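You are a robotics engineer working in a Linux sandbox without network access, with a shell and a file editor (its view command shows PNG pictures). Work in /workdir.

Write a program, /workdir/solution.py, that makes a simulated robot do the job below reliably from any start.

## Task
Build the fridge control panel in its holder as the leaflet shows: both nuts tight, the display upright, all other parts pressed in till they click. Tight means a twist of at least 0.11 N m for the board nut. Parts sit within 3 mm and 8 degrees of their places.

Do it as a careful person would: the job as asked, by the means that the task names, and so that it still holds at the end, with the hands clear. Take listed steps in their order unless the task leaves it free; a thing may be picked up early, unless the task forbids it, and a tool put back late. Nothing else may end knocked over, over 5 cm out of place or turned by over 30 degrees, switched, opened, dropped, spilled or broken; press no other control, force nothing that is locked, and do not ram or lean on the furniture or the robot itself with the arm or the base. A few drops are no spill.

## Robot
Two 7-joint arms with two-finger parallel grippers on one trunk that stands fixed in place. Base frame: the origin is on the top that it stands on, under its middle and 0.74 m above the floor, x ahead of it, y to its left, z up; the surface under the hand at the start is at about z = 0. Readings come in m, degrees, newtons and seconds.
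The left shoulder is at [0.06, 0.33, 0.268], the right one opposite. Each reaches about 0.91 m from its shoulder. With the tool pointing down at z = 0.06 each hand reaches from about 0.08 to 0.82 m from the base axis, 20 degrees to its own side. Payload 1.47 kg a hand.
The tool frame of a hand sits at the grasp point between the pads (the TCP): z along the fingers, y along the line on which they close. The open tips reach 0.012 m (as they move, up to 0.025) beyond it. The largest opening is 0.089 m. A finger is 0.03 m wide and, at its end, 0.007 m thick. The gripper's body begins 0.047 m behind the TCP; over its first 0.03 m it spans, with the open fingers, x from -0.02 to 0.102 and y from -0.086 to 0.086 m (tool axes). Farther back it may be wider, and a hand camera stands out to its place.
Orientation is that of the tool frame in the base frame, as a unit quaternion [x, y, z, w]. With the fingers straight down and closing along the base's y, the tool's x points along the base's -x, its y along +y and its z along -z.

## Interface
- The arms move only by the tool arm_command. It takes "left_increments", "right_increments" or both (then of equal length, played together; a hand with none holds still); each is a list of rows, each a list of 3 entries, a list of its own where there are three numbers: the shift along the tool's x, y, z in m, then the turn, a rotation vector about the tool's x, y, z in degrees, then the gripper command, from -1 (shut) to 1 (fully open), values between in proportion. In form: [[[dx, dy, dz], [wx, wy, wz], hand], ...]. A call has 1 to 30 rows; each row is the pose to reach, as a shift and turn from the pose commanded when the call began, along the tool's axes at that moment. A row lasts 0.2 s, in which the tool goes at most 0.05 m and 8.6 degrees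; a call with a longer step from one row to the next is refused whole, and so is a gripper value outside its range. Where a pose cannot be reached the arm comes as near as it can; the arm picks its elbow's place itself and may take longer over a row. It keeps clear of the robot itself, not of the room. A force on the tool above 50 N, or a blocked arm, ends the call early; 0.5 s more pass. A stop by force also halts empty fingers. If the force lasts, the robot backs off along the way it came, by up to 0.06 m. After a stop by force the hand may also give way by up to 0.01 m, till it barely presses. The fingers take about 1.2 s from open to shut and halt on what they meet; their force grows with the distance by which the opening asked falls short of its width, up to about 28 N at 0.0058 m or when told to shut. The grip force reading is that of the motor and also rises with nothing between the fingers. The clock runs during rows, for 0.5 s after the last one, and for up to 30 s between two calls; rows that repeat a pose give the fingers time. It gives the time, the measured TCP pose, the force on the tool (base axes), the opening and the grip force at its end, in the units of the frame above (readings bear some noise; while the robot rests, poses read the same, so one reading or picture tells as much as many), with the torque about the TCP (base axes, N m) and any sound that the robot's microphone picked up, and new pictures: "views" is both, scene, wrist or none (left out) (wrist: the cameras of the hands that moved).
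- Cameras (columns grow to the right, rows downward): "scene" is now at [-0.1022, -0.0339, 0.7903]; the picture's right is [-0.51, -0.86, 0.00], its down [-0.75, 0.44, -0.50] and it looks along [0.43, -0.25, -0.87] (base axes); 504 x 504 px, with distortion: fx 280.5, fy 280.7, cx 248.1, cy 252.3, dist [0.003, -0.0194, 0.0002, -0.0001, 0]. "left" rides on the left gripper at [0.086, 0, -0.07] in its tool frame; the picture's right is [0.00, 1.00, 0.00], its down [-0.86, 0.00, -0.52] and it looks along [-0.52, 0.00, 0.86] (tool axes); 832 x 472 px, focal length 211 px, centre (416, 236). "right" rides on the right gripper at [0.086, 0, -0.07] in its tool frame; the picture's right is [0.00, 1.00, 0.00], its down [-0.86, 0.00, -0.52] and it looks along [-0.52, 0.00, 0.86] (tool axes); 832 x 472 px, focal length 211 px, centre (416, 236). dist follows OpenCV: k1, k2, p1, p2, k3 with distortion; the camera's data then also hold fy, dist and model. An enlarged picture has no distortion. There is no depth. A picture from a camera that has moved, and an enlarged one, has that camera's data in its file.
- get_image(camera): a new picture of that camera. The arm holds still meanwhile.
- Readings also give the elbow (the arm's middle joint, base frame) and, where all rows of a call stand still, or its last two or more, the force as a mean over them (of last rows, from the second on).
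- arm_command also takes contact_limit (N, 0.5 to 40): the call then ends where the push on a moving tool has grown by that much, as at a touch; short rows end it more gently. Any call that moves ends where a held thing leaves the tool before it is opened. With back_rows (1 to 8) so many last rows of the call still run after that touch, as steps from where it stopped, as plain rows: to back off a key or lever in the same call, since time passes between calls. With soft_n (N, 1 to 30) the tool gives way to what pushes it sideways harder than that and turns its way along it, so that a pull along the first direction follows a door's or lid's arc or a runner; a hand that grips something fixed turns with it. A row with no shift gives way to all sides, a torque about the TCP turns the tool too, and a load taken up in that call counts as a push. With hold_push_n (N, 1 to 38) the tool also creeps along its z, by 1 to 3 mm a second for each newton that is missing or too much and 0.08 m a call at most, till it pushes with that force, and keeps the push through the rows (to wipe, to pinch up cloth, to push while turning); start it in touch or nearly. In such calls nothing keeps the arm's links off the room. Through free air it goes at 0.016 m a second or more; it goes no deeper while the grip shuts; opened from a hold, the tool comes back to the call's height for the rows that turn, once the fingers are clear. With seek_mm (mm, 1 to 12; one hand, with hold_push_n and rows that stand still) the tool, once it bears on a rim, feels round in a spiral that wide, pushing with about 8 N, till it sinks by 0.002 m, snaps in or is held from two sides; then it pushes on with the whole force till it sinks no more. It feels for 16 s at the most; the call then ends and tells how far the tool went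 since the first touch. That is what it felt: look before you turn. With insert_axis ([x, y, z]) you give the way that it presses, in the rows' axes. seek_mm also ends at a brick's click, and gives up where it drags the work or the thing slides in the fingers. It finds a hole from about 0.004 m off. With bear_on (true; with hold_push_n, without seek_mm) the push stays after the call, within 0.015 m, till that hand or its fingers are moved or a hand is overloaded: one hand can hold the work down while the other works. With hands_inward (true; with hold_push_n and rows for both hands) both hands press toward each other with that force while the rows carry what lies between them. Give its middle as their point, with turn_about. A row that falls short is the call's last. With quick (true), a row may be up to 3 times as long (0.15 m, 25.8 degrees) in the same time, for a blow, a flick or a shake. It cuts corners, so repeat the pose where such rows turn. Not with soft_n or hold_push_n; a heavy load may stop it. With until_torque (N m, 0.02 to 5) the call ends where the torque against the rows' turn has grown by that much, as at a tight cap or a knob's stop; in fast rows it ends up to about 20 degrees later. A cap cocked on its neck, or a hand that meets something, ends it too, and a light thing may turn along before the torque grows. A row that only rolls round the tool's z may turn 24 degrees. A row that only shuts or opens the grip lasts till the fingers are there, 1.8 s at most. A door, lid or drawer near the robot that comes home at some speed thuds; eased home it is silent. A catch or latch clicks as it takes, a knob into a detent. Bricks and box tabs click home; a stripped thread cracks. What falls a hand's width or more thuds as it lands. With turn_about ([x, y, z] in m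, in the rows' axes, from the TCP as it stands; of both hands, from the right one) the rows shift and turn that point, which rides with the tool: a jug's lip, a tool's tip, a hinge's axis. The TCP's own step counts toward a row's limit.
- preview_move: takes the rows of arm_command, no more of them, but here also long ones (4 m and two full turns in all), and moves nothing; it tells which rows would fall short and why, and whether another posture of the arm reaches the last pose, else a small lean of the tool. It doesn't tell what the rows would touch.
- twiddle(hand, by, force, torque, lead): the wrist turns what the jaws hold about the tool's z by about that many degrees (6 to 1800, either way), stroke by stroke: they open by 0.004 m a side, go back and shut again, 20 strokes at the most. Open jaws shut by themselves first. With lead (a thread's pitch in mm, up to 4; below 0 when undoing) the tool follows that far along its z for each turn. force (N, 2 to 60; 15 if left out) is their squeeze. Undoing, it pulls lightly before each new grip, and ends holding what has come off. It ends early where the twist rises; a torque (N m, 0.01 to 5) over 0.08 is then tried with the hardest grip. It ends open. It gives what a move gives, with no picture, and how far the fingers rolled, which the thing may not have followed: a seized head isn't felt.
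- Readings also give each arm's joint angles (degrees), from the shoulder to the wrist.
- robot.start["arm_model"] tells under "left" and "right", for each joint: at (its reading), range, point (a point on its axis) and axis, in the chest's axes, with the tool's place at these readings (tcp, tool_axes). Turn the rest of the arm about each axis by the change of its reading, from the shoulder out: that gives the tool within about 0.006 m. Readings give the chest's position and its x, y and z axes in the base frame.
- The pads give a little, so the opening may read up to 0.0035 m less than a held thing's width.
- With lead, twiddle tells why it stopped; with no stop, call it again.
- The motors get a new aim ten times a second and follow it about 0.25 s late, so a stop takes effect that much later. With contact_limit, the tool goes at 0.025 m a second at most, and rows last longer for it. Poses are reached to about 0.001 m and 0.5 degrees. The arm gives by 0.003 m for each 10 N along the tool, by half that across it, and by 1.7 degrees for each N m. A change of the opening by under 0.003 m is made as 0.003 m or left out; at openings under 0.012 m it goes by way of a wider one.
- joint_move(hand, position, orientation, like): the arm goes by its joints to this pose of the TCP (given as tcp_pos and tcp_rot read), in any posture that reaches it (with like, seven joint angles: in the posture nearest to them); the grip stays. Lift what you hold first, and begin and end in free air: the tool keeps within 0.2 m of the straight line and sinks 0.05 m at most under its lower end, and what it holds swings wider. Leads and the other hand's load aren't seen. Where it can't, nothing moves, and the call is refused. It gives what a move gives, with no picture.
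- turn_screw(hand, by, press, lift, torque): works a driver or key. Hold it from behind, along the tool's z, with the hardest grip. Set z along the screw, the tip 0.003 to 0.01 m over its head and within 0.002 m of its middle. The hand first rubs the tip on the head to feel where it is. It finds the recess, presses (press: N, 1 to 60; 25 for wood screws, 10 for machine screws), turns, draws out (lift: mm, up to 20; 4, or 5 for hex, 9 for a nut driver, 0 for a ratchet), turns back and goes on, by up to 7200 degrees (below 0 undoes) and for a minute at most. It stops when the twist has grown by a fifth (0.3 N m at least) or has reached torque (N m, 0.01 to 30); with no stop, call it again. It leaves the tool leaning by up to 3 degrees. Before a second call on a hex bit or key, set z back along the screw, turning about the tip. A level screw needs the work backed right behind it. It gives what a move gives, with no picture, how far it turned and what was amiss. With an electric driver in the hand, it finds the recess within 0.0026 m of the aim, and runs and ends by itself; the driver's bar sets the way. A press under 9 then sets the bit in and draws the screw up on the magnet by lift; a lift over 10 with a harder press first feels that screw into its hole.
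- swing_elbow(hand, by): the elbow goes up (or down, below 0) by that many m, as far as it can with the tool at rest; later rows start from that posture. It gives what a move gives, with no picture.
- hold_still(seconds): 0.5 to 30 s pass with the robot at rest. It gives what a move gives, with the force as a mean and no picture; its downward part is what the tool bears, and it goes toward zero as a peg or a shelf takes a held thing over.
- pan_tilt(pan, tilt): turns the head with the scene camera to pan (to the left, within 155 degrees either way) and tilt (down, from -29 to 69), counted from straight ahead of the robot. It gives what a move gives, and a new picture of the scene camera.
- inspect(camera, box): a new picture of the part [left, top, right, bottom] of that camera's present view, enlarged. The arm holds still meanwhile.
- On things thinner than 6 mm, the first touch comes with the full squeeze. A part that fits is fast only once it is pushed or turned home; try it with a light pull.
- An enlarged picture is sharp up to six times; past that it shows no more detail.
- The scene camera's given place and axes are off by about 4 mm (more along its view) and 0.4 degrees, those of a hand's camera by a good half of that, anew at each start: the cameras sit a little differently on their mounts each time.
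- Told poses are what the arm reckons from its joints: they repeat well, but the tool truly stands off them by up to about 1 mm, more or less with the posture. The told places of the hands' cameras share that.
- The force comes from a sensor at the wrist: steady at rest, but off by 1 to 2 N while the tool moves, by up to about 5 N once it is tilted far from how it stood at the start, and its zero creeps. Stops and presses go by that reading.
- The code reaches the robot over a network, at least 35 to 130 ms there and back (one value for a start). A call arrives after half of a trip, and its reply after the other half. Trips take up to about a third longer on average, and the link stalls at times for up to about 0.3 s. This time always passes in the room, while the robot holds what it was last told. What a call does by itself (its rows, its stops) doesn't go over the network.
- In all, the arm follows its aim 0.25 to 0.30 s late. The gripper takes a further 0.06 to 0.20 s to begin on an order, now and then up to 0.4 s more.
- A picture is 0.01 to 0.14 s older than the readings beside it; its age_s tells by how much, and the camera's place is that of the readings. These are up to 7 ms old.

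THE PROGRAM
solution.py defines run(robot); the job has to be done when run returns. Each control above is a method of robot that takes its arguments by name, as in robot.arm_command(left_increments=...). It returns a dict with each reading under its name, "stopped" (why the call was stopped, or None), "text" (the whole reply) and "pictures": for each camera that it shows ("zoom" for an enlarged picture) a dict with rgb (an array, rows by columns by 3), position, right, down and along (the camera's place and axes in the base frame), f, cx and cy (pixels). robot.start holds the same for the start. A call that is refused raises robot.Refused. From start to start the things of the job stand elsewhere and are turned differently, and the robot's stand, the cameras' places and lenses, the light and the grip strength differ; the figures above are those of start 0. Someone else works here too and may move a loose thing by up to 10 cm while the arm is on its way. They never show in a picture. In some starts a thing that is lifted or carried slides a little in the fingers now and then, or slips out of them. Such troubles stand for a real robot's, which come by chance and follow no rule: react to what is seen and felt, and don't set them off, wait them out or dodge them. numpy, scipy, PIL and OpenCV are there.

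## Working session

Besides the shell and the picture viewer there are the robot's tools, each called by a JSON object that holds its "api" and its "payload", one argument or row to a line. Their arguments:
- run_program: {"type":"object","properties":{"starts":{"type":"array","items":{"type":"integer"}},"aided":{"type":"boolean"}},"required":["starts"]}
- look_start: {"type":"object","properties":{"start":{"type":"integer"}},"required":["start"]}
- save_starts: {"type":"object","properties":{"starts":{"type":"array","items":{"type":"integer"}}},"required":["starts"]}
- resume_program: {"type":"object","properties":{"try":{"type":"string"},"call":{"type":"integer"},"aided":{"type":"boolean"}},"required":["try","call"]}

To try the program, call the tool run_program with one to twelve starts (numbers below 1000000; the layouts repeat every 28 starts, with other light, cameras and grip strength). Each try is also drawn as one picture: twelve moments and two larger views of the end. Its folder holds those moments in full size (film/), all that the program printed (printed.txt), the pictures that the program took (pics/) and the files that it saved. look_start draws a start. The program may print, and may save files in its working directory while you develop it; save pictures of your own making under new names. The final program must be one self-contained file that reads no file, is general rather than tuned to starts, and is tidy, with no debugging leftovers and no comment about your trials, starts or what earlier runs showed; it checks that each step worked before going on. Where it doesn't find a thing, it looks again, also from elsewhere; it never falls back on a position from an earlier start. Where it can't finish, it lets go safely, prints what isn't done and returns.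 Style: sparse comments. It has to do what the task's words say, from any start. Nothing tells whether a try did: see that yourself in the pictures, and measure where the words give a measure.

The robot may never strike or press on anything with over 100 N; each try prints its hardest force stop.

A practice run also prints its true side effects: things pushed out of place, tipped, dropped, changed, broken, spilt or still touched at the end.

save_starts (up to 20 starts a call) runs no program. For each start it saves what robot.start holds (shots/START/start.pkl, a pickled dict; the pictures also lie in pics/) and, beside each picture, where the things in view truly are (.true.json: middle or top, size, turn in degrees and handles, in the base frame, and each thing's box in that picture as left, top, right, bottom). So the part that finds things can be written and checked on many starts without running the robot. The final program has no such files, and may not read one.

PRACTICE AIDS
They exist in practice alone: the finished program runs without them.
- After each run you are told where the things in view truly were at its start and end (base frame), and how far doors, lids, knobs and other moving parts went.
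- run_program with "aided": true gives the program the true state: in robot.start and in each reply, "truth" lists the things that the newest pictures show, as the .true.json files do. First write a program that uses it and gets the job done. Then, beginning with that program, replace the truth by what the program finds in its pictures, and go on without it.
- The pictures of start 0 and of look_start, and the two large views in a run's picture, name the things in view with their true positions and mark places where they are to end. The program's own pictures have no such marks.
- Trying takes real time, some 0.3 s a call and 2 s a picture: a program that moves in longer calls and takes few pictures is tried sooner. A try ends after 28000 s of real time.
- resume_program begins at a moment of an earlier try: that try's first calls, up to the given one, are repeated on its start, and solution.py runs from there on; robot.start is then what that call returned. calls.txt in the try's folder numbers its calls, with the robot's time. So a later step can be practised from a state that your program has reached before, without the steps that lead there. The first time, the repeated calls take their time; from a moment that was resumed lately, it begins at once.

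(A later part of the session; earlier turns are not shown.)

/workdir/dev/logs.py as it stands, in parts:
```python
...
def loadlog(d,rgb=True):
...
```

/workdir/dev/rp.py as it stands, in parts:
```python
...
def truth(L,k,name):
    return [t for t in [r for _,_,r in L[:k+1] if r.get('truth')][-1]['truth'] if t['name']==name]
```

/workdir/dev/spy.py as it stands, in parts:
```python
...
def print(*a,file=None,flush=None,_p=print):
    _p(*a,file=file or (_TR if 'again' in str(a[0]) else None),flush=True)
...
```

```bash
cd /workdir && for s in 110 91; do echo "=== $s"; n=$(grep -n "take == fuse" runs/030_start$s/trace.txt | head -1 | cut -d: -f1); sed -n "$((n-8)),$((n+45))p" runs/030_start$s/trace.txt | cut -c1-170; done
```

```text
=== 110
 420 t706 stroke 2 0.18 True sum 2196 Mz 0.0 ([0.029, 0.04], 0, 135.0)
 425 t713 stroke 2 0.18 True sum 2232 Mz -0.01 ([0.029, 0.04], 0, 134.0)
 435 t727 sink 3.1 of 15 F[0.3 0.  0.8]
 435 t727 touch 1.1
 435 t727 screw None
 437 t728   refine nut s0.72 n90 d[-0.6  1.5  0. ] tilt0.0  TRUE err[-0.4 -0.1  0. ] yaw0.0 tilt0 z[0.029, 0.04]
 441 t735   best sight fuse s0.94 m0.60 n96 d[ 2.4 -1.   0. ] tilt0.0  TRUE err[ 0.4 -0.5 -0.2] yaw0.2 tilt9 z[0.012, 0.019]
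 443 t738 sink 0.4 of 18 F[ 0.7  0.1 -0.1]
 445 t742 take == fuse right g0,0,13 o6.5 lean20 q[ 29.  19.   5. 119.  28.  36.  93.]
 448 t746   fit measure_hold fuse s0.89 n49 d[ 2.3 -0.2  0. ] r[-0.  -0.   0.4]  TRUE err[ 0.3 -2.3 -0.9] yaw0.2 tilt7 z[0.065, 0.072]
 448 t746   fit aim board s0.81 n234 d[0.3 1.3 0. ] r[0.  0.  0.3]  TRUE err[ 0.1 -0.9  0. ] yaw0.1 tilt0 z[0.026, 0.052]
 450 t747   fit measure_hold fuse s0.87 n47 d[ 0.4 -0.   0. ] r[-0.  0.  0.]  TRUE err[-0.1 -2.3 -1.3] yaw0.2 tilt7 z[0.047, 0.055]
 450 t747   fit aim board s0.79 n152 d[ 0.3 -0.5  0. ] r[ 0.   0.  -0.1]  TRUE err[-0.4 -1.2 -0. ] yaw0.0 tilt0 z[0.026, 0.052]
 455 t754 sink 4.4 of 13 F[0.6 0.6 0.1]
 462 t765 sink 6.4 of 13 F[0.4 0.1 0.6]
 462 t765 touch 4.4
 467 t772 push False ((12, 20, 28, 37),)
 467 t772 RAISE fit Misfit the fuse does not click
Trying again: the fuse does not click.
 471 t778   best sight fuse s0.72 m0.60 n96 d[-0.1 -3.1  0. ] tilt0.0  TRUE err[-0.6 -6.3  2. ] yaw0.3 tilt19 z[0.034, 0.046]
 474 t782 sink 0.0 of 18 F[0.6 0.4 0.4]
 476 t785 STOP arm_command stopped in row 3 (right hand): the held thing left the tool; the commanded pose is now the measured one
 476 t785 RAISE take Trouble the fuse is not in the fingers
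Trying again: the fuse is not in the fingers.
 478 t787 fell_home False
 482 t791 examine 0.09 2s fuse [315.2 -62.4  43.5] TRUE err[-0.8  0.6  0.5] yaw-1.9 tilt19 z[0.04, 0.053]
 482 t791 search fuse [315.2 -62.4  43.5] TRUE err[-0.8  0.6  0.5] yaw-1.9 tilt19 z[0.04, 0.053]
 485 t796   best sight fuse s0.79 m0.60 n96 d[0.6 2.5 0. ] tilt0.0  TRUE err[-0.1  3.1  0.5] yaw-0.4 tilt19 z[0.04, 0.053]
 487 t799 sink 0.0 of 18 F[0.6 0.7 0.3]
 490 t805 sink 0.9 of 25 F[ 0.8  0.7 -1.8]
 491 t807 RAISE take Stuck the fuse holds on to the panel
 497 t816 sink 10.9 of 13 F[0.6 0.3 0.4]
 497 t816 touch 8.9
 506 t825 sink 10.9 of 13 F[0.4 0.1 0.7]
 506 t825 touch 8.9
 506 t825 RAISE fit Trouble the fuse sits askew
Trying again: the fuse sits askew.
 511 t830 examine 0.04 1s fuse [316.2 -63.8  44. ] TRUE err[ 0.2 -0.8 -0. ] yaw2.0 tilt20 z[0.04, 0.053]
 515 t836   best sight fuse s0.83 m0.60 n96 d[-0.8 -0.2  0. ] tilt0.0  TRUE err[-0.6 -1.1 -0. ] yaw1.1 tilt20 z[0.04, 0.053]
 520 t841 sink -0.1 of 18 F[0.6 0.6 0.4]
 524 t848 sink 1.0 of 25 F[ 0.  -0.2  2.4]
 525 t850 RAISE take Stuck the fuse holds on to the panel
 533 t862 sink 10.6 of 13 F[0.3 0.2 0.9]
 533 t862 touch 8.6
 540 t870 sink 10.2 of 13 F[0.4 0.2 0.8]
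 540 t870 touch 8.2
 540 t870 RAISE fit Trouble the fuse sits askew
Trying again: the fuse sits askew.
 545 t874 examine 0.04 1s fuse [316.4 -63.8  44.3] TRUE err[ 0.4 -0.8  0.3] yaw1.7 tilt21 z[0.04, 0.054]
 548 t880   best sight fuse s0.85 m0.60 n96 d[-0.8 -0.5  0. ] tilt0.0  TRUE err[-0.4 -1.3  0.3] yaw-0.2 tilt21 z[0.04, 0.054]
 551 t883 sink -0.3 of 18 F[0.6 0.4 0.5]
 554 t890 sink 0.8 of 25 F[0.6 0.6 0.3]
 555 t891 RAISE take Stuck the fuse holds on to the panel
 562 t902 sink 11.2 of 13 F[0.3 0.2 0.9]
=== 91
 488 t919 stroke 2 0.18 True sum 2196 Mz 0.02 ([0.029, 0.04], 0, -56.0)
 493 t928 stroke 2 0.18 True sum 2232 Mz 0.02 ([0.029, 0.04], 0, -57.0)
 500 t940 sink 3.5 of 15 F[ 0.2 -0.2  0.5]
 500 t940 touch 1.5
 500 t940 screw None
 502 t941   refine nut s0.76 n86 d[0.3 0.  0. ] tilt0.0  TRUE err[-0.9  1.   0. ] yaw0.0 tilt0 z[0.029, 0.04]
 506 t946   best sight fuse s0.92 m0.60 n96 d[1.6 1.2 0. ] tilt0.0  TRUE err[-1.1  0.2 -0.2] yaw0.6 tilt9 z[0.012, 0.019]
 508 t950 sink 0.5 of 18 F[ 0.7 -0.7  1.2]
 510 t954 take == fuse right g0,0,13 o6.5 lean20 q[ 50.  13.  -4. 124. -17.  58. -36.]
 512 t956   fit measure_hold fuse s0.91 n49 d[1.6 0.2 0. ] r[ 0.  -0.  -0.5]  TRUE err[-0.2 -1.4 -1. ] yaw0.1 tilt8 z[0.064, 0.071]
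 512 t956   fit aim board s0.81 n241 d[1.6 1.1 0. ] r[0.  0.  0.1]  TRUE err[-0.3 -0.6  0. ] yaw0.5 tilt0 z[0.026, 0.052]
 516 t960   fit measure_hold fuse s0.82 n48 d[-0.2  0.   0. ] r[-0.  0.  0.]  TRUE err[-0.8 -1.7 -0.9] yaw-0.3 tilt8 z[0.047, 0.055]
 516 t960   fit aim board s0.74 n160 d[-0.2 -0.4  0. ] r[ 0.   0.  -0.1]  TRUE err[-0.7 -0.4  0. ] yaw0.4 tilt0 z[0.026, 0.052]
 519 t965 sink 4.3 of 13 F[ 0.5 -0.1  0.3]
 526 t977 sink 7.3 of 13 F[-0.1 -0.4  0.5]
 526 t977 touch 5.3
 531 t986 push False ((12, 20, 28, 37),)
 531 t986 RAISE fit Misfit the fuse does not click
Trying again: the fuse does not click.
 535 t992   best sight fuse s0.77 m0.60 n96 d[0.7 2.4 0. ] tilt0.0  TRUE err[-0.7 -0.   2. ] yaw-0.2 tilt8 z[0.035, 0.045]
 537 t995 sink -0.1 of 18 F[ 0.2 -0.1  0.2]
 541 t1002 sink 6.7 of 25 F[-0.2 -0.1 -1.8]
 542 t1004 RAISE take Stuck the fuse holds on to the panel
 551 t1016 sink 11.4 of 13 F[ 0.2 -0.2  0.2]
 551 t1016 touch 9.4
 557 t1023 sink 11.4 of 13 F[ 0.3 -0.3  0.1]
 557 t1023 touch 9.4
 557 t1023 RAISE fit Trouble the fuse sits askew
Trying again: the fuse sits askew.
 561 t1029   best sight fuse s0.81 m0.60 n96 d[0.  3.9 0. ] tilt0.0  TRUE err[-1.3  2.6  0. ] yaw1.4 tilt10 z[0.04, 0.052]
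 564 t1033 sink 0.1 of 18 F[ 0.2 -0.2 -0.5]
 567 t1040 sink 1.1 of 25 F[ 0.1 -1.2  0.4]
 568 t1041 RAISE take Stuck the fuse holds on to the panel
 574 t1051 sink 11.5 of 13 F[ 0.2 -0.1  0.3]
 574 t1051 touch 9.5
 580 t1058 sink 11.4 of 13 F[ 0.3 -0.4  0.1]
 580 t1058 touch 9.4
 580 t1058 RAISE fit Trouble the fuse sits askew
Trying again: the fuse sits askew.
 584 t1064   best sight fuse s0.83 m0.60 n96 d[0.8 4.  0. ] tilt0.0  TRUE err[-0.5  1.6 -1. ] yaw-0.6 tilt10 z[0.041, 0.053]
 586 t1067 sink -0.7 of 18 F[ 0.4 -0.5 -0.1]
 589 t1075 sink 0.9 of 25 F[ 0.6 -0.3 -0.1]
 590 t1076 RAISE take Stuck the fuse holds on to the panel
 596 t1086 sink 12.1 of 13 F[ 0.  -0.3  0.3]
 596 t1086 touch 10.1
 602 t1093 sink 11.5 of 13 F[ 0.3 -0.4  0.3]
 602 t1093 touch 9.5
 602 t1093 RAISE fit Trouble the fuse sits askew
Trying again: the fuse sits askew.
 606 t1099   best sight fuse s0.80 m0.60 n96 d[-0.2  3.9  0. ] tilt0.0  TRUE err[-1.5  1.5 -1. ] yaw1.0 tilt10 z[0.041, 0.053]
 608 t1102 sink -0.2 of 18 F[ 0.7 -0.3 -0.4]
 612 t1110 sink 1.2 of 25 F[-0.2 -1.3  2.2]
 613 t1112 RAISE take Stuck the fuse holds on to the panel
 621 t1123 sink 11.6 of 13 F[ 0.2 -0.6  0.3]
```

```bash
cd /workdir && for s in 84 98 108 103 93 97 101 87 92 109; do echo "=== $s"; n=$(grep -n "take == fuse" runs/030_start$s/trace.txt | head -1 | cut -d: -f1); sed -n "$((n-2)),$((n+10))p" runs/030_start$s/trace.txt | grep -v "fit aim\|HEARD" | cut -c10-170 | sed -E 's/ +/ /g; s/ r\[[^]]*\]//' ; done; grep -n "def fuse_shape" -A14 src/12_shapes.py; grep -n "def board_shape" -A26 src/12_shapes.py;  grep -n "def fuse_rest_shape" -A10 src/12_shapes.py
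```

```text
=== 84
 best sight fuse s0.96 m0.60 n96 d[-0.2 -0.6 0. ] tilt0.0 TRUE err[-0.1 -0.6 -0.2] yaw0.3 tilt9 z[0.012, 0.019]
 sink 0.1 of 18 F[-0.8 -0.6 0.7]
 take == fuse right g0,0,13 o6.5 lean20 q[ 30. 10. 9. 128. -20. 58. -35.]
 fit measure_hold fuse s0.95 n52 d[-0.6 0.1 0. ] TRUE err[ 0.1 -0.9 0.1] yaw0.2 tilt6 z[0.064, 0.071]
 fit measure_hold fuse s0.82 n52 d[-0. 0.1 0. ] TRUE err[ 0.2 -0.6 0. ] yaw-0.3 tilt6 z[0.047, 0.054]
 sink 4.5 of 13 F[-0.2 0.2 0. ]
 sink 6.2 of 13 F[-0.8 -0.8 1.1]
 touch 4.2
 push True ((12, 20, 28, 37),)
 refine fuse s0.95 n96 d[0.1 2.8 0. ] tilt0.0 TRUE err[0.4 0.2 0. ] yaw-0.3 tilt27 z[0.034, 0.042]
=== 98
 best sight fuse s0.95 m0.60 n96 d[0.8 0. 0. ] tilt0.0 TRUE err[ 0.4 0.1 -0.2] yaw-0.3 tilt9 z[0.012, 0.019]
 sink 0.9 of 18 F[-0.9 -1.9 -0.6]
 take == fuse right g0,0,13 o6.5 lean20 q[ 45. 10. 5. 135. 32. 22. 114.]
 fit measure_hold fuse s0.81 n51 d[-1.3 0.2 0. ] TRUE err[ 0.7 1.9 -1.3] yaw0.4 tilt8 z[0.064, 0.071]
 fit measure_hold fuse s0.96 n51 d[-0.1 0.1 0. ] TRUE err[ 0.5 2. -1.3] yaw0.2 tilt9 z[0.047, 0.055]
 sink 4.3 of 13 F[-1. -1.5 -0.4]
 sink 6.3 of 13 F[-0.3 -0.1 0.1]
 touch 4.3
 push True ((12, 20, 28, 37),)
 refine fuse s0.94 n96 d[ 0.4 -0.7 0. ] tilt0.0 TRUE err[ 0.5 0.3 -0. ] yaw-0.2 tilt13 z[0.034, 0.042]
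=== 108
 best sight fuse s0.92 m0.60 n96 d[0.9 0.6 0. ] tilt0.0 TRUE err[ 0.5 -0.4 -0.2] yaw-0.3 tilt9 z[0.012, 0.019]
 sink 0.1 of 18 F[-0.2 -0.4 1.4]
 take == fuse right g0,0,13 o6.4 lean20 q[ 25. 2. 15. 145. 34. 21. 112.]
 fit measure_hold fuse s0.76 n52 d[ 0.7 -0.1 0. ] TRUE err[-0.7 0. 0.1] yaw0.0 tilt4 z[0.064, 0.071]
 fit measure_hold fuse s0.79 n52 d[-0.2 -0. 0. ] TRUE err[-0.1 0.3 0.4] yaw-0.1 tilt4 z[0.046, 0.053]
 sink 6.0 of 13 F[-0.2 -0.7 1.9]
 sink 6.6 of 13 F[-0.1 -0.6 2.1]
 touch 4.6
 push True ((12, 20, 28, 37),)
 refine fuse s0.95 n96 d[0.6 0.5 0. ] tilt0.0 TRUE err[ 0.2 -0.2 0. ] yaw-0.2 tilt23 z[0.034, 0.042]
=== 103
 best sight fuse s0.94 m0.60 n96 d[1.3 0.4 0. ] tilt0.0 TRUE err[-0. 0.6 -0.2] yaw-0.5 tilt9 z[0.012, 0.019]
 sink 0.1 of 18 F[-0.6 0.7 0.1]
 take == fuse right g0,0,13 o6.3 lean25 q[ 16. -9. -4. 155. 48. 30. -103.]
 fit measure_hold fuse s0.93 n25 d[0.7 0. 0. ] TRUE err[ 0.5 0.1 -0.3] yaw-0.3 tilt8 z[0.063, 0.071]
 fit measure_hold fuse s0.94 n25 d[-0.1 -0. 0. ] TRUE err[ 0.4 -0. -0.4] yaw-0.4 tilt8 z[0.047, 0.055]
 sink 4.9 of 13 F[-0.2 0.6 0.3]
 sink 5.7 of 13 F[-0.4 0.3 0.5]
 touch 3.7
 push True ((12, 20, 28, 37),)
 refine fuse s0.95 n96 d[-0.8 -0.1 0. ] tilt0.0 TRUE err[0.2 0.2 0. ] yaw-0.2 tilt28 z[0.034, 0.042]
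=== 93
 best sight fuse s0.96 m0.60 n96 d[ 1.3 -0.7 0. ] tilt0.0 TRUE err[-0.6 -1.2 -0.2] yaw0.8 tilt9 z[0.012, 0.019]
 sink 0.1 of 18 F[-1. -0.3 -0.3]
 take == fuse right g0,0,13 o6.5 lean25 q[ 29. -3. 4. 146. -32. 48. 128.]
 fit measure_hold fuse s0.97 n28 d[-0.8 -0.2 0. ] TRUE err[-1.1 -1.3 -0.1] yaw0.2 tilt9 z[0.063, 0.071]
 fit measure_hold fuse s0.95 n28 d[0.1 0. 0. ] TRUE err[-0.4 -0.8 -0.4] yaw0.2 tilt9 z[0.047, 0.055]
 sink 5.6 of 13 F[-0.9 -0.2 -0.4]
 sink 5.8 of 13 F[-1.2 -0.5 0.3]
 touch 3.8
 push True ((12, 20, 28, 37),)
 refine fuse s0.96 n96 d[0.7 0.4 0. ] tilt0.0 TRUE err[-0.2 -0.5 0. ] yaw0.1 tilt39 z[0.034, 0.043]
=== 97
 best sight fuse s0.95 m0.60 n96 d[1.1 0.7 0. ] tilt0.0 TRUE err[-0.2 1.5 -0.2] yaw0.3 tilt9 z[0.012, 0.019]
 sink 0.2 of 18 F[ 1.1 -1.2 1.2]
 take == fuse right g0,0,13 o6.5 lean25 q[ 56. 27. -7. 104. -14. 70. 146.]
 fit measure_hold fuse s0.79 n27 d[-1.8 -0.1 0. ] TRUE err[ 0. 1.5 -0.9] yaw0.3 tilt13 z[0.064, 0.072]
 fit measure_hold fuse s0.72 n27 d[ 0. -0. 0.] TRUE err[ 0.1 2.2 -1.5] yaw0.2 tilt13 z[0.047, 0.055]
 sink 4.1 of 13 F[ 0.9 -1.1 0.6]
 sink 6.4 of 13 F[ 0.3 -0.9 0.9]
 touch 4.4
 push True ((12, 20, 28, 37),)
 refine fuse s0.98 n96 d[-0. 0.4 0. ] tilt0.0 TRUE err[-0.1 1.9 0. ] yaw0.3 tilt6 z[0.035, 0.042]
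=== 101
 best sight fuse s0.92 m0.60 n96 d[-0.1 -0.7 0. ] tilt0.0 TRUE err[ 0.7 0.4 -0.2] yaw-0.0 tilt9 z[0.012, 0.019]
 sink -0.1 of 18 F[-0.8 0.7 -0.7]
 take == fuse right g0,0,13 o6.5 lean25 q[ 35. 10. 11. 135. 43. 22. -82.]
 fit measure_hold fuse s0.94 n27 d[ 0.2 -0. 0. ] TRUE err[-0. 0.5 0.3] yaw-0.2 tilt9 z[0.063, 0.071]
 fit measure_hold fuse s0.97 n27 d[-0. -0. 0.] TRUE err[0.1 0.7 0.1] yaw-0.2 tilt9 z[0.046, 0.054]
 sink 5.8 of 13 F[0. 1. 0.1]
 sink 6.2 of 13 F[-0.4 -0.3 0.5]
 touch 4.2
 push True ((12, 20, 28, 37),)
 refine fuse s0.94 n96 d[-0.7 0.6 0. ] tilt0.0 TRUE err[-0.4 -0. 0. ] yaw-0.1 tilt22 z[0.034, 0.042]
=== 87
 best sight fuse s0.96 m0.60 n96 d[ 0. -1.4 0. ] tilt0.0 TRUE err[ 0.2 -1.4 -0.2] yaw0.4 tilt9 z[0.012, 0.019]
 sink -0.2 of 18 F[-0.8 -0.3 1.2]
 take == fuse right g0,0,13 o6.4 lean20 q[ 47. 22. -2. 111. -14. 63. -35.]
 fit measure_hold fuse s0.80 n54 d[-1.1 0.1 0. ] TRUE err[ 0.2 -0.9 -0.7] yaw0.2 tilt3 z[0.064, 0.071]
 fit measure_hold fuse s0.80 n54 d[ 0. -0.1 0. ] TRUE err[ 0.7 -0.7 -0.6] yaw-0.0 tilt3 z[0.047, 0.054]
 sink 4.5 of 13 F[-0.8 -0.1 -0.1]
 sink 6.3 of 13 F[-0.6 0.5 -0.3]
 touch 4.3
 push True ((12, 20, 28, 37),)
 refine fuse s0.97 n96 d[-0.3 1.1 0. ] tilt0.0 TRUE err[-0. -0.9 0. ] yaw-0.4 tilt14 z[0.034, 0.042]
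=== 92
 best sight fuse s0.78 m0.60 n96 d[-1.2 -3.8 0. ] tilt0.0 TRUE err[ 1.2 -2.9 -0.2] yaw-0.1 tilt9 z[0.012, 0.019]
 sink 0.9 of 18 F[-0.3 1.1 -0.3]
 take == fuse right g0,0,13 o6.5 lean25 q[ 43. 10. 9. 130. -30. 55. 134.]
 fit measure_hold fuse s0.95 n27 d[-2.2 -0. 0. ] TRUE err[ 0.1 -0.4 -1.5] yaw-0.6 tilt7 z[0.064, 0.071]
 fit measure_hold fuse s0.72 n28 d[-0.1 -0. 0. ] TRUE err[ 0.3 -0.1 -1.1] yaw-0.4 tilt7 z[0.048, 0.055]
 sink 3.8 of 13 F[-0.2 0.7 -0.8]
 sink 6.0 of 13 F[-0.1 0. 0.3]
 touch 4.0
 push True ((12, 20, 28, 37),)
 refine fuse s0.96 n96 d[-0.3 0.6 0. ] tilt0.0 TRUE err[ 0.3 -0.9 0. ] yaw-0.5 tilt25 z[0.034, 0.042]
=== 109
 best sight fuse s0.95 m0.60 n96 d[-1.2 -2.3 0. ] tilt0.0 TRUE err[-0.5 0.5 -0.2] yaw-0.0 tilt9 z[0.012, 0.019]
 sink 0.5 of 18 F[ 0.2 -0.3 -0.4]
 take == fuse right g0,0,13 o6.5 lean25 q[ 12. -4. 2. 147. 37. 45. -122.]
 fit measure_hold fuse s0.95 n28 d[ 1.1 -0. 0. ] TRUE err[-0.3 0.8 -1.3] yaw0.3 tilt8 z[0.064, 0.071]
 fit measure_hold fuse s0.98 n26 d[ 0. -0. 0.] TRUE err[-0.6 0.8 -1.3] yaw0.4 tilt9 z[0.048, 0.055]
 sink 4.5 of 13 F[ 0.8 -0.5 0.3]
 sink 5.9 of 13 F[0.2 0.1 0.5]
 touch 3.9
 push True ((12, 20, 28, 37),)
 refine fuse s0.94 n96 d[-0.4 1.3 0. ] tilt0.0 TRUE err[-0.4 0.8 -0. ] yaw0.1 tilt22 z[0.034, 0.042]
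61:def fuse_shape():
62-    tube = Shape(1.0).prism(circle(0, 0, 6.2, 24), -16, 16)
63-    shape = Shape(1.0).add(tube, Pose((0, 0, 3 * MM), turn(EY * np.pi / 2)))
64-    for side in (-1, 1):
65-        shape.line((side * 9.7, -2, 5.7), (side * 9.7, 2, 5.7), -side * EX)
66-    return shape.done()
67-
68-
69-def fuse_rest_shape():
70-    shape = Shape(1.5).prism(rectangle(0, 0, 50, 30), 0, 2.7, RED)
71-    for x, y in itertools.product((-12, 12), (-7.4, 7.4)):
72-        shape.prism(rectangle(x, y, 8, 7), 2.7, 13.8, foot=False, creases=True)
73-    return shape.done()
74-
75-
45:def board_shape():
46-    shape = Shape().prism(rectangle(0, 0, 300, 42), 0, 2, GREEN).patch(arrow(-149, -134.4, -16.2), 2, RED, MARK)
47-    for x in (-67, -57, -35.5, -28.5, -4, 28):
48-        shape.patch(rectangle(x, 0, 2.7, 8.4), 2, RED)
49-    for x in STUDS:
50-        shape.patch(circle(x, 0, 6.9, 12), 2, -GREEN)
51-    shape.socket(rectangle(-62, 0, 21.3, 21.3), rectangle(-62, 0, 26.1, 26.1), 2, 7, MARK)
52-    shape.socket(circle(-32, 0, 17.2, 24), circle(-32, 0, 23.4, 24), 2, 7, MARK)
53-    shape.socket(rectangle(12, 0, 49.3, 25.3), rectangle(12, 0, 54.1, 30.1), 2, 7)
54-    for x in KEYS:
55-        shape.prism(rectangle(x, 0, 11.5, 11.5), 2, 7, -GREEN).solid(circle(x, 0, 5, 8), 7, 26)
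56-    for x in (-112.7, -83.3):
57-        shape.prism(rectangle(x, 0, 11, 13.6), 2, 13.3, -GREEN)
58-    return shape.done()
59-
60-
61-def fuse_shape():
62-    tube = Shape(1.0).prism(circle(0, 0, 6.2, 24), -16, 16)
63-    shape = Shape(1.0).add(tube, Pose((0, 0, 3 * MM), turn(EY * np.pi / 2)))
64-    for side in (-1, 1):
65-        shape.line((side * 9.7, -2, 5.7), (side * 9.7, 2, 5.7), -side * EX)
66-    return shape.done()
67-
68-
69-def fuse_rest_shape():
70-    shape = Shape(1.5).prism(rectangle(0, 0, 50, 30), 0, 2.7, RED)
71-    for x, y in itertools.product((-12, 12), (-7.4, 7.4)):
69:def fuse_rest_shape():
70-    shape = Shape(1.5).prism(rectangle(0, 0, 50, 30), 0, 2.7, RED)
71-    for x, y in itertools.product((-12, 12), (-7.4, 7.4)):
72-        shape.prism(rectangle(x, y, 8, 7), 2.7, 13.8, foot=False, creases=True)
73-    return shape.done()
74-
75-
76-def display_shape():
77-    shape = Shape(1.5).prism(rectangle(0, 0, 47.8, 23.8), 0, 18, -BRIGHT, creases=True, bevel=0.3)
78-    return shape.patch(rectangle(0, -9.6, 42.6, 2.5), 18, BRIGHT, MARK).done()
79-
```

```bash
cd /workdir && cat dev/show.py; cat dev/rp.py; ls runs/030_start110/pics | sed -n 20,60p | tr '\n' ' '
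```

```text
# show.py cols scale run:idx ...  (pictures by call index; run like 019_start6)
from common import *
if os.path.exists('/tmp/s.png'): os.remove('/tmp/s.png')
ims=[]; L={}
for a in sys.argv[3:]:
    d,ii=a.split(':')
    if d not in L: L[d]=loadlog('runs/'+d,False)
    for i in ii.split(','):
        if i[0]=='f': im=np.asarray(Image.open(sorted(glob.glob(f'runs/{d}/film/*'))[int(i[1:])]).convert('RGB'))
        else:
            k=int(i)
            while not any('file' in p for p in L[d][k][2].get('pictures',{}).values()): k-=1
            im=bright(np.asarray(Image.open([p for p in L[d][k][2]['pictures'].values() if 'file' in p][-1]['file']).convert('RGB')))
        im=im.copy(); cv2.putText(im,f'{d[4:]}:{i}',(5,22),0,.7,(255,255,0),2); ims.append(im)
tile(ims,int(sys.argv[1]),'/tmp/s.png',float(sys.argv[2]))
# replay helper: B,L=replay('019_start2') runs prepare() on the logged replies; view(B,L,k) gives the view of call k
from common import *
class Fake:
    class Refused(Exception): pass
    def __init__(s,L): s.L=L; s.start=L[0][2]; s.k=0
    def __getattr__(s,n):
        def g(**kw):
            if n=='inspect':
                s.k+=1
                while s.L[s.k][0]!='inspect': s.k+=1
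                last=[r for _,_,r in s.L[:s.k] if 'right_tcp_pos' in r][-1]
                return {**last,**s.L[s.k][2]}
            j=s.k+1
            while s.L[j][0]!='inspect': j+=1
            return {**[r for _,_,r in s.L[:j] if 'right_tcp_pos' in r][-1],'stopped':None}
        return g
def replay(d):
    f=f'/tmp/rp_{d}.pkl'; L=loadlog('/workdir/runs/'+d)
    for c,p in L[0][2]['pictures'].items():
        if 'rgb' not in p: p['rgb']=np.asarray(Image.open(glob.glob(f'/workdir/runs/{d}/pics/*_{c}.png')[0]).convert('RGB')) if glob.glob(f'/workdir/runs/{d}/pics/*_{c}.png') else np.zeros((472,832,3),np.uint8)
    B=Builder(Fake(L)); B.go=lambda *a:None
    B.prepare()
    return B,L
def view(B,L,k):
    while L[k][0]!='inspect': k-=1
    B.link.readings.update([r for _,_,r in L[:k] if 'right_tcp_pos' in r][-1])
    return getattr(B,L[k][1]['camera']).view(L[k][2]['pictures']['zoom'])
def truth(L,k,name):
    return [t for t in [r for _,_,r in L[:k+1] if r.get('truth')][-1]['truth'] if t['name']==name]
020_zoom.png 026_zoom.json 026_zoom.png 030_zoom.json 030_zoom.png 037_zoom.json 037_zoom.png 046_zoom.json 046_zoom.png 054_zoom.json 054_zoom.png 068_zoom.json 068_zoom.png 073_zoom.json 073_zoom.png 080_zoom.json 080_zoom.png 085_zoom.json 085_zoom.png 094_zoom.json 094_zoom.png 098_zoom.json 098_zoom.png 104_zoom.json 104_zoom.png 115_zoom.json 115_zoom.png 121_zoom.json 121_zoom.png 196_zoom.json 196_zoom.png 260_zoom.json 260_zoom.png 272_zoom.json 272_zoom.png 277_zoom.json 277_zoom.png 283_zoom.json 283_zoom.png 295_zoom.json 295_zoom.png 
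```

```bash
cd /workdir && python dev/show.py 2 0.9 030_start110:441,450,471 030_start91:516,535 030_start97:$(grep "refine fuse" runs/030_start97/trace.txt | awk '{print $1}')
```

```text
(no output)
```

View /tmp/s.png

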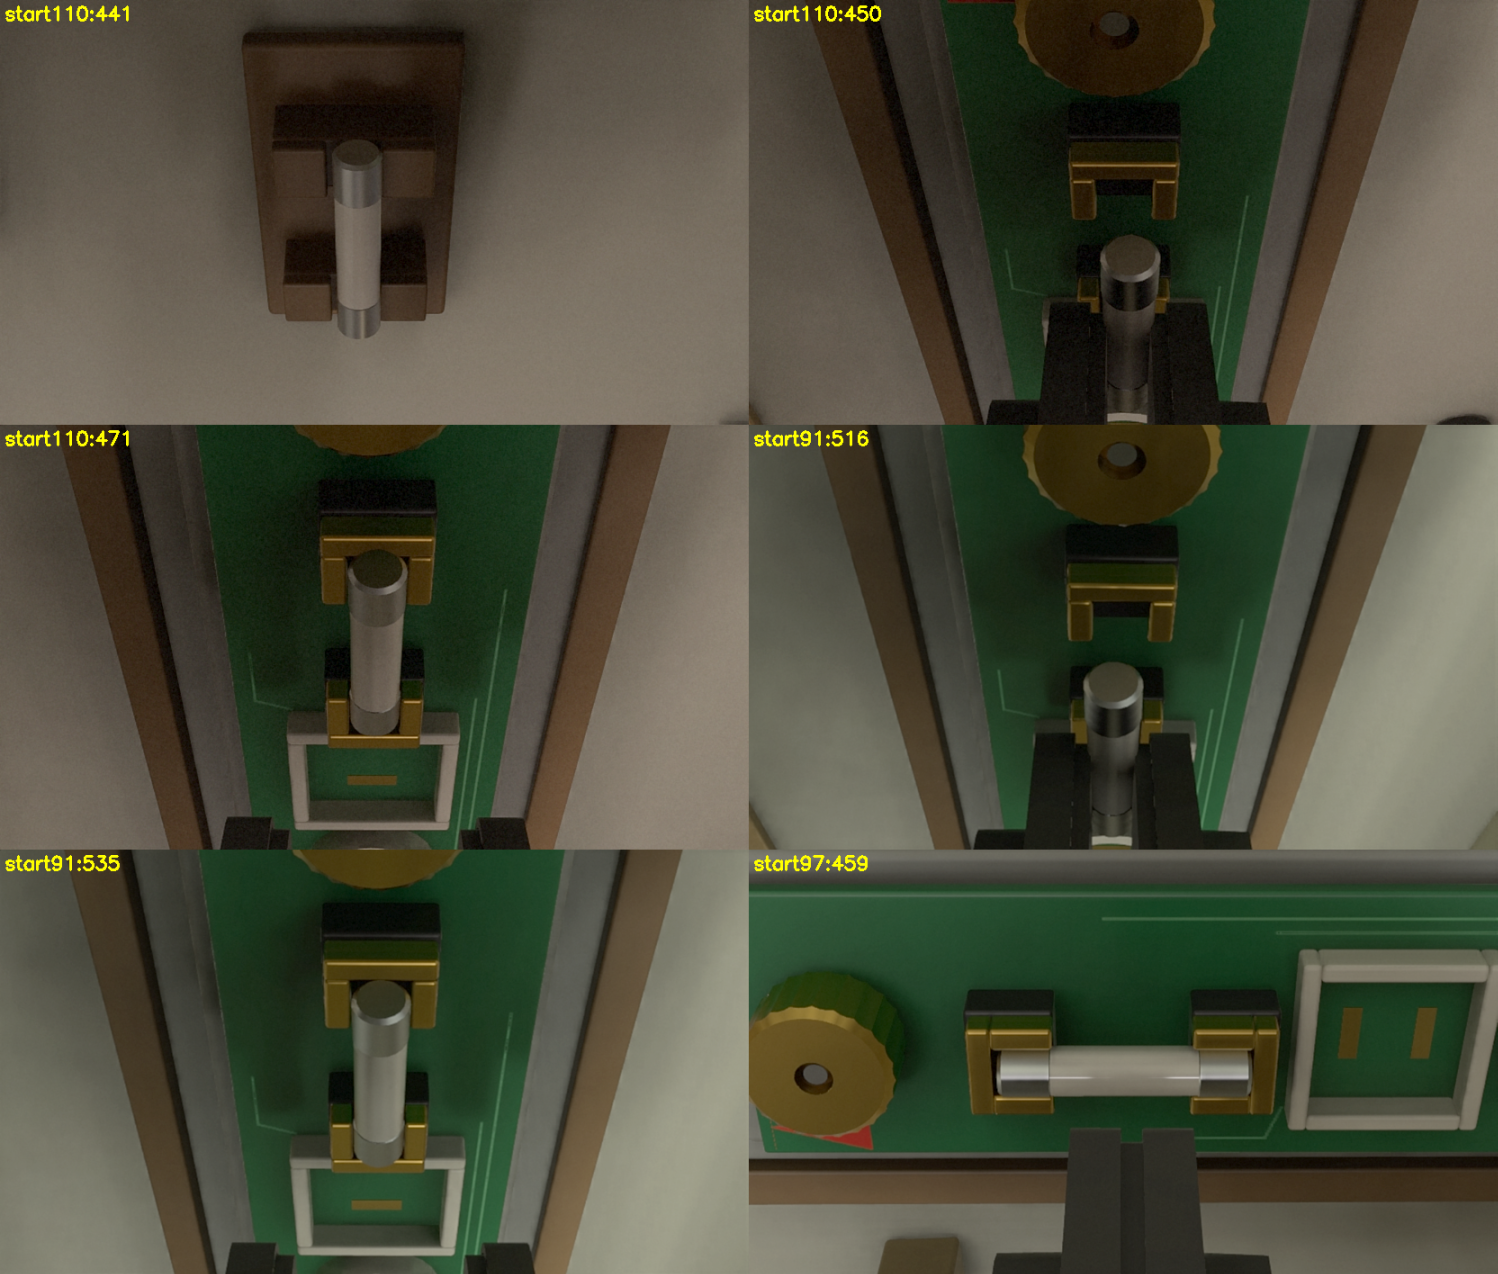

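```bash
cd /workdir && cat > dev/q1.py <<'E'
from rp import *
import re
for s in (84,98,108,110,91,103,93,97,101,87,92,109):
    d=f'030_start{s}'; L=loadlog('runs/'+d,False)
    tr=open(f'runs/{d}/trace.txt').read().split('\n')
    k=int([l for l in tr if 'take == fuse' in l][0].split()[0])
    out=[]
    for i in range(k-3,k+1):
        r=L[i][2]; out.append(f"{L[i][0][:3]} {np.round(np.array(r['right_tcp_pos'])*1e3,1)} o{r['right_opening']*1e3:.1f} F{r['right_contact_force']}")
    print(s,' | '.join(out[1:3]))
E
python dev/q1.py; sed -n 1,60p src/10_fit.py
```

```text
84 arm [ 402.7 -112.1   40.2] o18.7 F[-0.8, -0.6, 0.7] | arm [ 402.5 -112.2   40.1] o6.5 F[-0.6, -0.7, 0.7]
98 arm [366.6  58.8  41. ] o18.7 F[-0.9, -1.9, -0.6] | arm [366.5  58.9  40.9] o6.5 F[-0.9, -1.9, -0.7]
108 arm [399.8 -40.4  41. ] o18.9 F[-0.2, -0.4, 1.4] | arm [400.1 -40.5  40.8] o6.4 F[-0.2, -0.3, 1.3]
110 arm [477.6  10.7  40.2] o18.7 F[0.7, 0.1, -0.1] | arm [477.4  10.7  40.2] o6.5 F[0.5, 0.2, 0.0]
91 arm [386.7 -57.7  40.5] o18.6 F[0.7, -0.7, 1.2] | arm [386.6 -57.6  40.5] o6.5 F[0.5, -0.5, 0.0]
103 arm [ 410.3 -207.8   40.3] o18.8 F[-0.6, 0.7, 0.1] | arm [ 410.4 -207.7   40.2] o6.3 F[-0.3, 0.6, 0.4]
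93 arm [ 392.  -203.    40.3] o18.8 F[-1.0, -0.3, -0.3] | arm [ 392.  -202.9   40.3] o6.5 F[-0.9, -0.3, -0.2]
97 arm [413.4  -1.7  39.3] o18.7 F[1.1, -1.2, 1.2] | arm [413.4  -1.7  39.5] o6.5 F[0.8, -1.7, 1.4]
101 arm [390.7  44.1  40.3] o18.9 F[-0.8, 0.7, -0.7] | arm [390.8  44.   40.2] o6.5 F[-0.7, 0.7, -0.7]
87 arm [425.7 -29.6  40.1] o18.9 F[-0.8, -0.3, 1.2] | arm [425.7 -29.6  40. ] o6.4 F[-0.8, -0.2, 0.3]
92 arm [375.2 -53.3  40.2] o18.9 F[-0.3, 1.1, -0.3] | arm [375.2 -53.4  40.1] o6.5 F[-0.3, 1.1, -0.4]
109 arm [ 389.6 -171.4   40.4] o18.7 F[0.2, -0.3, -0.4] | arm [ 389.4 -171.5   40.2] o6.5 F[0.4, -0.1, -0.3]
# ---------------------------------------------------------------- edge models and their fit to pictures

BRIGHT = np.array([1, 1, 1]) / 3
RED = np.array([1, -0.5, -0.5])
GREEN = np.array([-0.5, 1, -0.5])
BLUE = np.array([-0.7, -0.3, 1])
YELLOW = np.array([0.5, 0.5, -1])
ORANGE = np.array([1, 0, -1])
ANY = np.zeros(3)


def rectangle(x, y, length, width):
    return np.array([x, y]) + np.array([[-1, -1], [1, -1], [1, 1], [-1, 1]]) * [length / 2, width / 2]


def circle(x, y, diameter, corners=36):
    angle = np.arange(corners) * 2 * np.pi / corners
    return np.array([x, y]) + np.c_[np.cos(angle), np.sin(angle)] * diameter / 2


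def side_normals(polygon):
    return np.cross(unit(np.c_[np.roll(polygon, -1, 0) - polygon, np.zeros(len(polygon))]), EZ)


class Shape:
    """Edges and hiding solids of a thing, given in mm.

    Each edge point has a tangent, a direction that points into the thing, the colour that grows
    in that direction, and the normals of the two faces that meet there.
    """

    def __init__(self, spacing=2.0):
        self.spacing = spacing
        self.rows = []
        self.solids = []

    def line(self, a, b, inward, colour=ANY, faces=(EZ, EZ), outline=False, tag=0):
        a, b = np.asarray(a, float), np.asarray(b, float)
        count = max(1, int(round(np.linalg.norm(b - a) / self.spacing)))
        for share in (np.arange(count) + 0.5) / count:
            self.rows.append(np.r_[(a + share * (b - a)) * MM, unit(b - a), inward, colour, *faces, outline, tag])
        return self

    def patch(self, polygon, z, colour=ANY, tag=0):
        """A flat mark; its corners run counter-clockwise."""
        for a, b in zip(polygon, np.roll(polygon, -1, 0)):
            self.line(np.r_[a, z], np.r_[b, z], np.cross(EZ, unit(np.r_[b - a, 0])), colour, tag=tag)
        return self

    def solid(self, polygon, low, high, bevel=0.0):
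        out = side_normals(polygon)
        offsets = np.r_[(out[:, :2] * polygon).sum(1), high, -low] - bevel
        self.solids.append((np.vstack([out, EZ, -EZ]), offsets * MM))
        return self

    def prism(self, polygon, low, high, colour=ANY, foot=True, creases=False, bevel=0.0, tag=0):
        """A convex upright solid: its outline in its colour, and its inner edges if asked."""
        out = side_normals(polygon)
        for a, b, side, before in zip(polygon, np.roll(polygon, -1, 0), out, np.roll(out, 1, 0)):
            corner = (side + before) * (1 - side @ before)
```

```bash
cd /workdir && cat > dev/q1.py <<'E'
from rp import *
for d,ks in (('030_start91',(512,516,535)),('030_start110',(448,450,471))):
    L=loadlog('runs/'+d,False)
    for k in ks:
        f=truth(L,k,'fuse')[0]; b=truth(L,k,'circuit board')[0]
        print(d,k,f['centre'],f.get('tilt'),f.get('foot_top_z'),b['centre'],'axial',round((f['centre'][1]-b['centre'][1])*1e3-98,1))
    for k in range(ks[1],ks[2]):
        n,kw,r=L[k]
        if 'right_tcp_pos' in r: print('  ',k,n[:5],np.round(np.array(r['right_tcp_pos'])*1e3,1),round(r['right_opening']*1e3,1),r['right_contact_force'],{a:b for a,b in kw.items() if a in('contact_limit','hold_push_n')},r.get('heard'))
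E
python dev/q1.py
```

```text
030_start91 512 [0.265, -0.116, 0.068] 8 [0.064, 0.071] [0.266, -0.215, 0.039] axial 1.0
030_start91 516 [0.265, -0.116, 0.051] 8 [0.047, 0.055] [0.266, -0.215, 0.039] axial 1.0
030_start91 535 [0.266, -0.115, 0.04] 8 [0.035, 0.045] [0.266, -0.214, 0.039] axial 1.0
   517 arm_c [ 264.4 -119.8   76. ] 6.5 [0.6, -0.4, -0.1] {'contact_limit': 12} None
   518 arm_c [ 264.6 -119.6   67.3] 6.5 [0.7, 0.5, -0.7] {'contact_limit': 3} None
   519 arm_c [ 264.6 -119.6   67.3] 6.5 [0.5, -0.1, 0.3] {'contact_limit': 3} None
   520 arm_c [ 264.6 -119.6   67.2] 14.1 [0.5, -0.3, 0.0] {} None
   521 arm_c [ 264.7 -120.    96.3] 14.1 [0.6, -0.3, -0.1] {} None
   522 arm_c [ 264.8 -120.    96.2] 0.0 [0.7, -0.3, -0.2] {} None
   523 joint [ 265.3 -116.8   96.4] 0.0 [0.4, -0.6, -0.4] {} None
   524 arm_c [ 264.4 -117.8   75.7] 0.0 [0.3, -0.3, -0.4] {'contact_limit': 12} None
   525 arm_c [ 264.7 -117.7   70.1] 0.0 [0.2, -0.1, 0.3] {'contact_limit': 2} None
   526 arm_c [ 264.6 -117.7   70. ] 0.0 [-0.1, -0.4, 0.5] {'contact_limit': 2} None
   527 arm_c [ 265.3 -117.6   68.7] 0.0 [-2.6, -4.6, 12.6] {'hold_push_n': 12} None
   528 arm_c [ 265.5 -117.7   67.5] 0.0 [-3.6, -8.8, 19.3] {'hold_push_n': 20} None
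   529 arm_c [ 265.7 -117.6   67.1] 0.0 [-6.2, -11.5, 27.7] {'hold_push_n': 28} None
   530 arm_c [ 265.8 -117.6   66.8] 0.0 [-9.4, -15.0, 38.6] {'hold_push_n': 37} None
   531 arm_c [ 265.8 -117.8   67.8] 0.0 [-0.2, -3.3, 7.6] {} None
   532 arm_c [ 264.1 -117.6   91.7] 0.0 [0.0, -0.5, 0.0] {} None
   533 arm_c [ 264.3 -117.5   92. ] 18.6 [0.1, -0.4, -0.2] {} None
   534 joint [ 265.4 -120.6   92.8] 18.6 [0.5, 0.0, -0.4] {} None
030_start110 448 [0.316, -0.068, 0.068] 7 [0.065, 0.072] [0.317, -0.165, 0.039] axial -1.0
030_start110 450 [0.317, -0.066, 0.051] 7 [0.047, 0.055] [0.317, -0.165, 0.039] axial 1.0
030_start110 471 [0.317, -0.065, 0.04] 19 [0.034, 0.046] [0.317, -0.165, 0.039] axial 2.0
   451 arm_c [316.4 -68.6  75.8] 6.5 [0.7, 0.4, 0.3] {'contact_limit': 12} None
   452 arm_c [316.9 -70.3  76.9] 6.5 [0.6, 0.3, 0.2] {'contact_limit': 12} None
   453 arm_c [316.2 -68.9  75.5] 6.5 [0.6, 0.3, 0.2] {'contact_limit': 12} None
   454 arm_c [316.1 -69.1  67.5] 6.5 [0.8, 0.4, 0.5] {'contact_limit': 3} None
   455 arm_c [316.1 -68.9  66.9] 6.5 [0.6, 0.6, 0.1] {'contact_limit': 3} None
   456 arm_c [316.1 -68.9  66.8] 14.0 [0.5, 0.2, 0.4] {} None
   457 arm_c [316.2 -69.5  96.7] 14.0 [0.7, 0.3, 0.0] {} None
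   458 arm_c [316.2 -69.5  96.6] 0.0 [0.7, 0.3, 0.0] {} None
   459 joint [316.6 -68.5  95.8] 0.0 [0.5, 0.2, 0.0] {} None
   460 arm_c [317.  -67.9  76.4] 0.0 [0.5, 0.1, 0.3] {'contact_limit': 12} None
   461 arm_c [316.8 -67.9  69.8] 0.0 [0.3, 0.1, 0.8] {'contact_limit': 2} None
   462 arm_c [316.8 -67.9  69.8] 0.0 [0.4, 0.1, 0.6] {'contact_limit': 2} None
   463 arm_c [317.2 -67.9  68.7] 0.0 [-2.0, -5.1, 13.0] {'hold_push_n': 12} None
   464 arm_c [317.9 -67.9  67.2] 0.0 [-3.9, -6.2, 20.1] {'hold_push_n': 20} None
   465 arm_c [318.1 -67.8  67.1] 0.0 [-6.5, -8.9, 27.8] {'hold_push_n': 28} None
   466 arm_c [318.2 -67.7  67. ] 0.0 [-9.2, -11.6, 35.9] {'hold_push_n': 37} None
   467 arm_c [318.1 -67.8  67.5] 0.0 [0.8, -4.1, 10.6] {} None
   468 arm_c [316.5 -67.9  91.3] 0.0 [0.6, 0.2, 0.0] {} None
   469 arm_c [316.6 -67.8  91.3] 18.7 [0.6, 0.0, -0.1] {} None
   470 joint [316.4 -71.6  92.7] 18.7 [0.3, 0.4, 0.1] {} None
```

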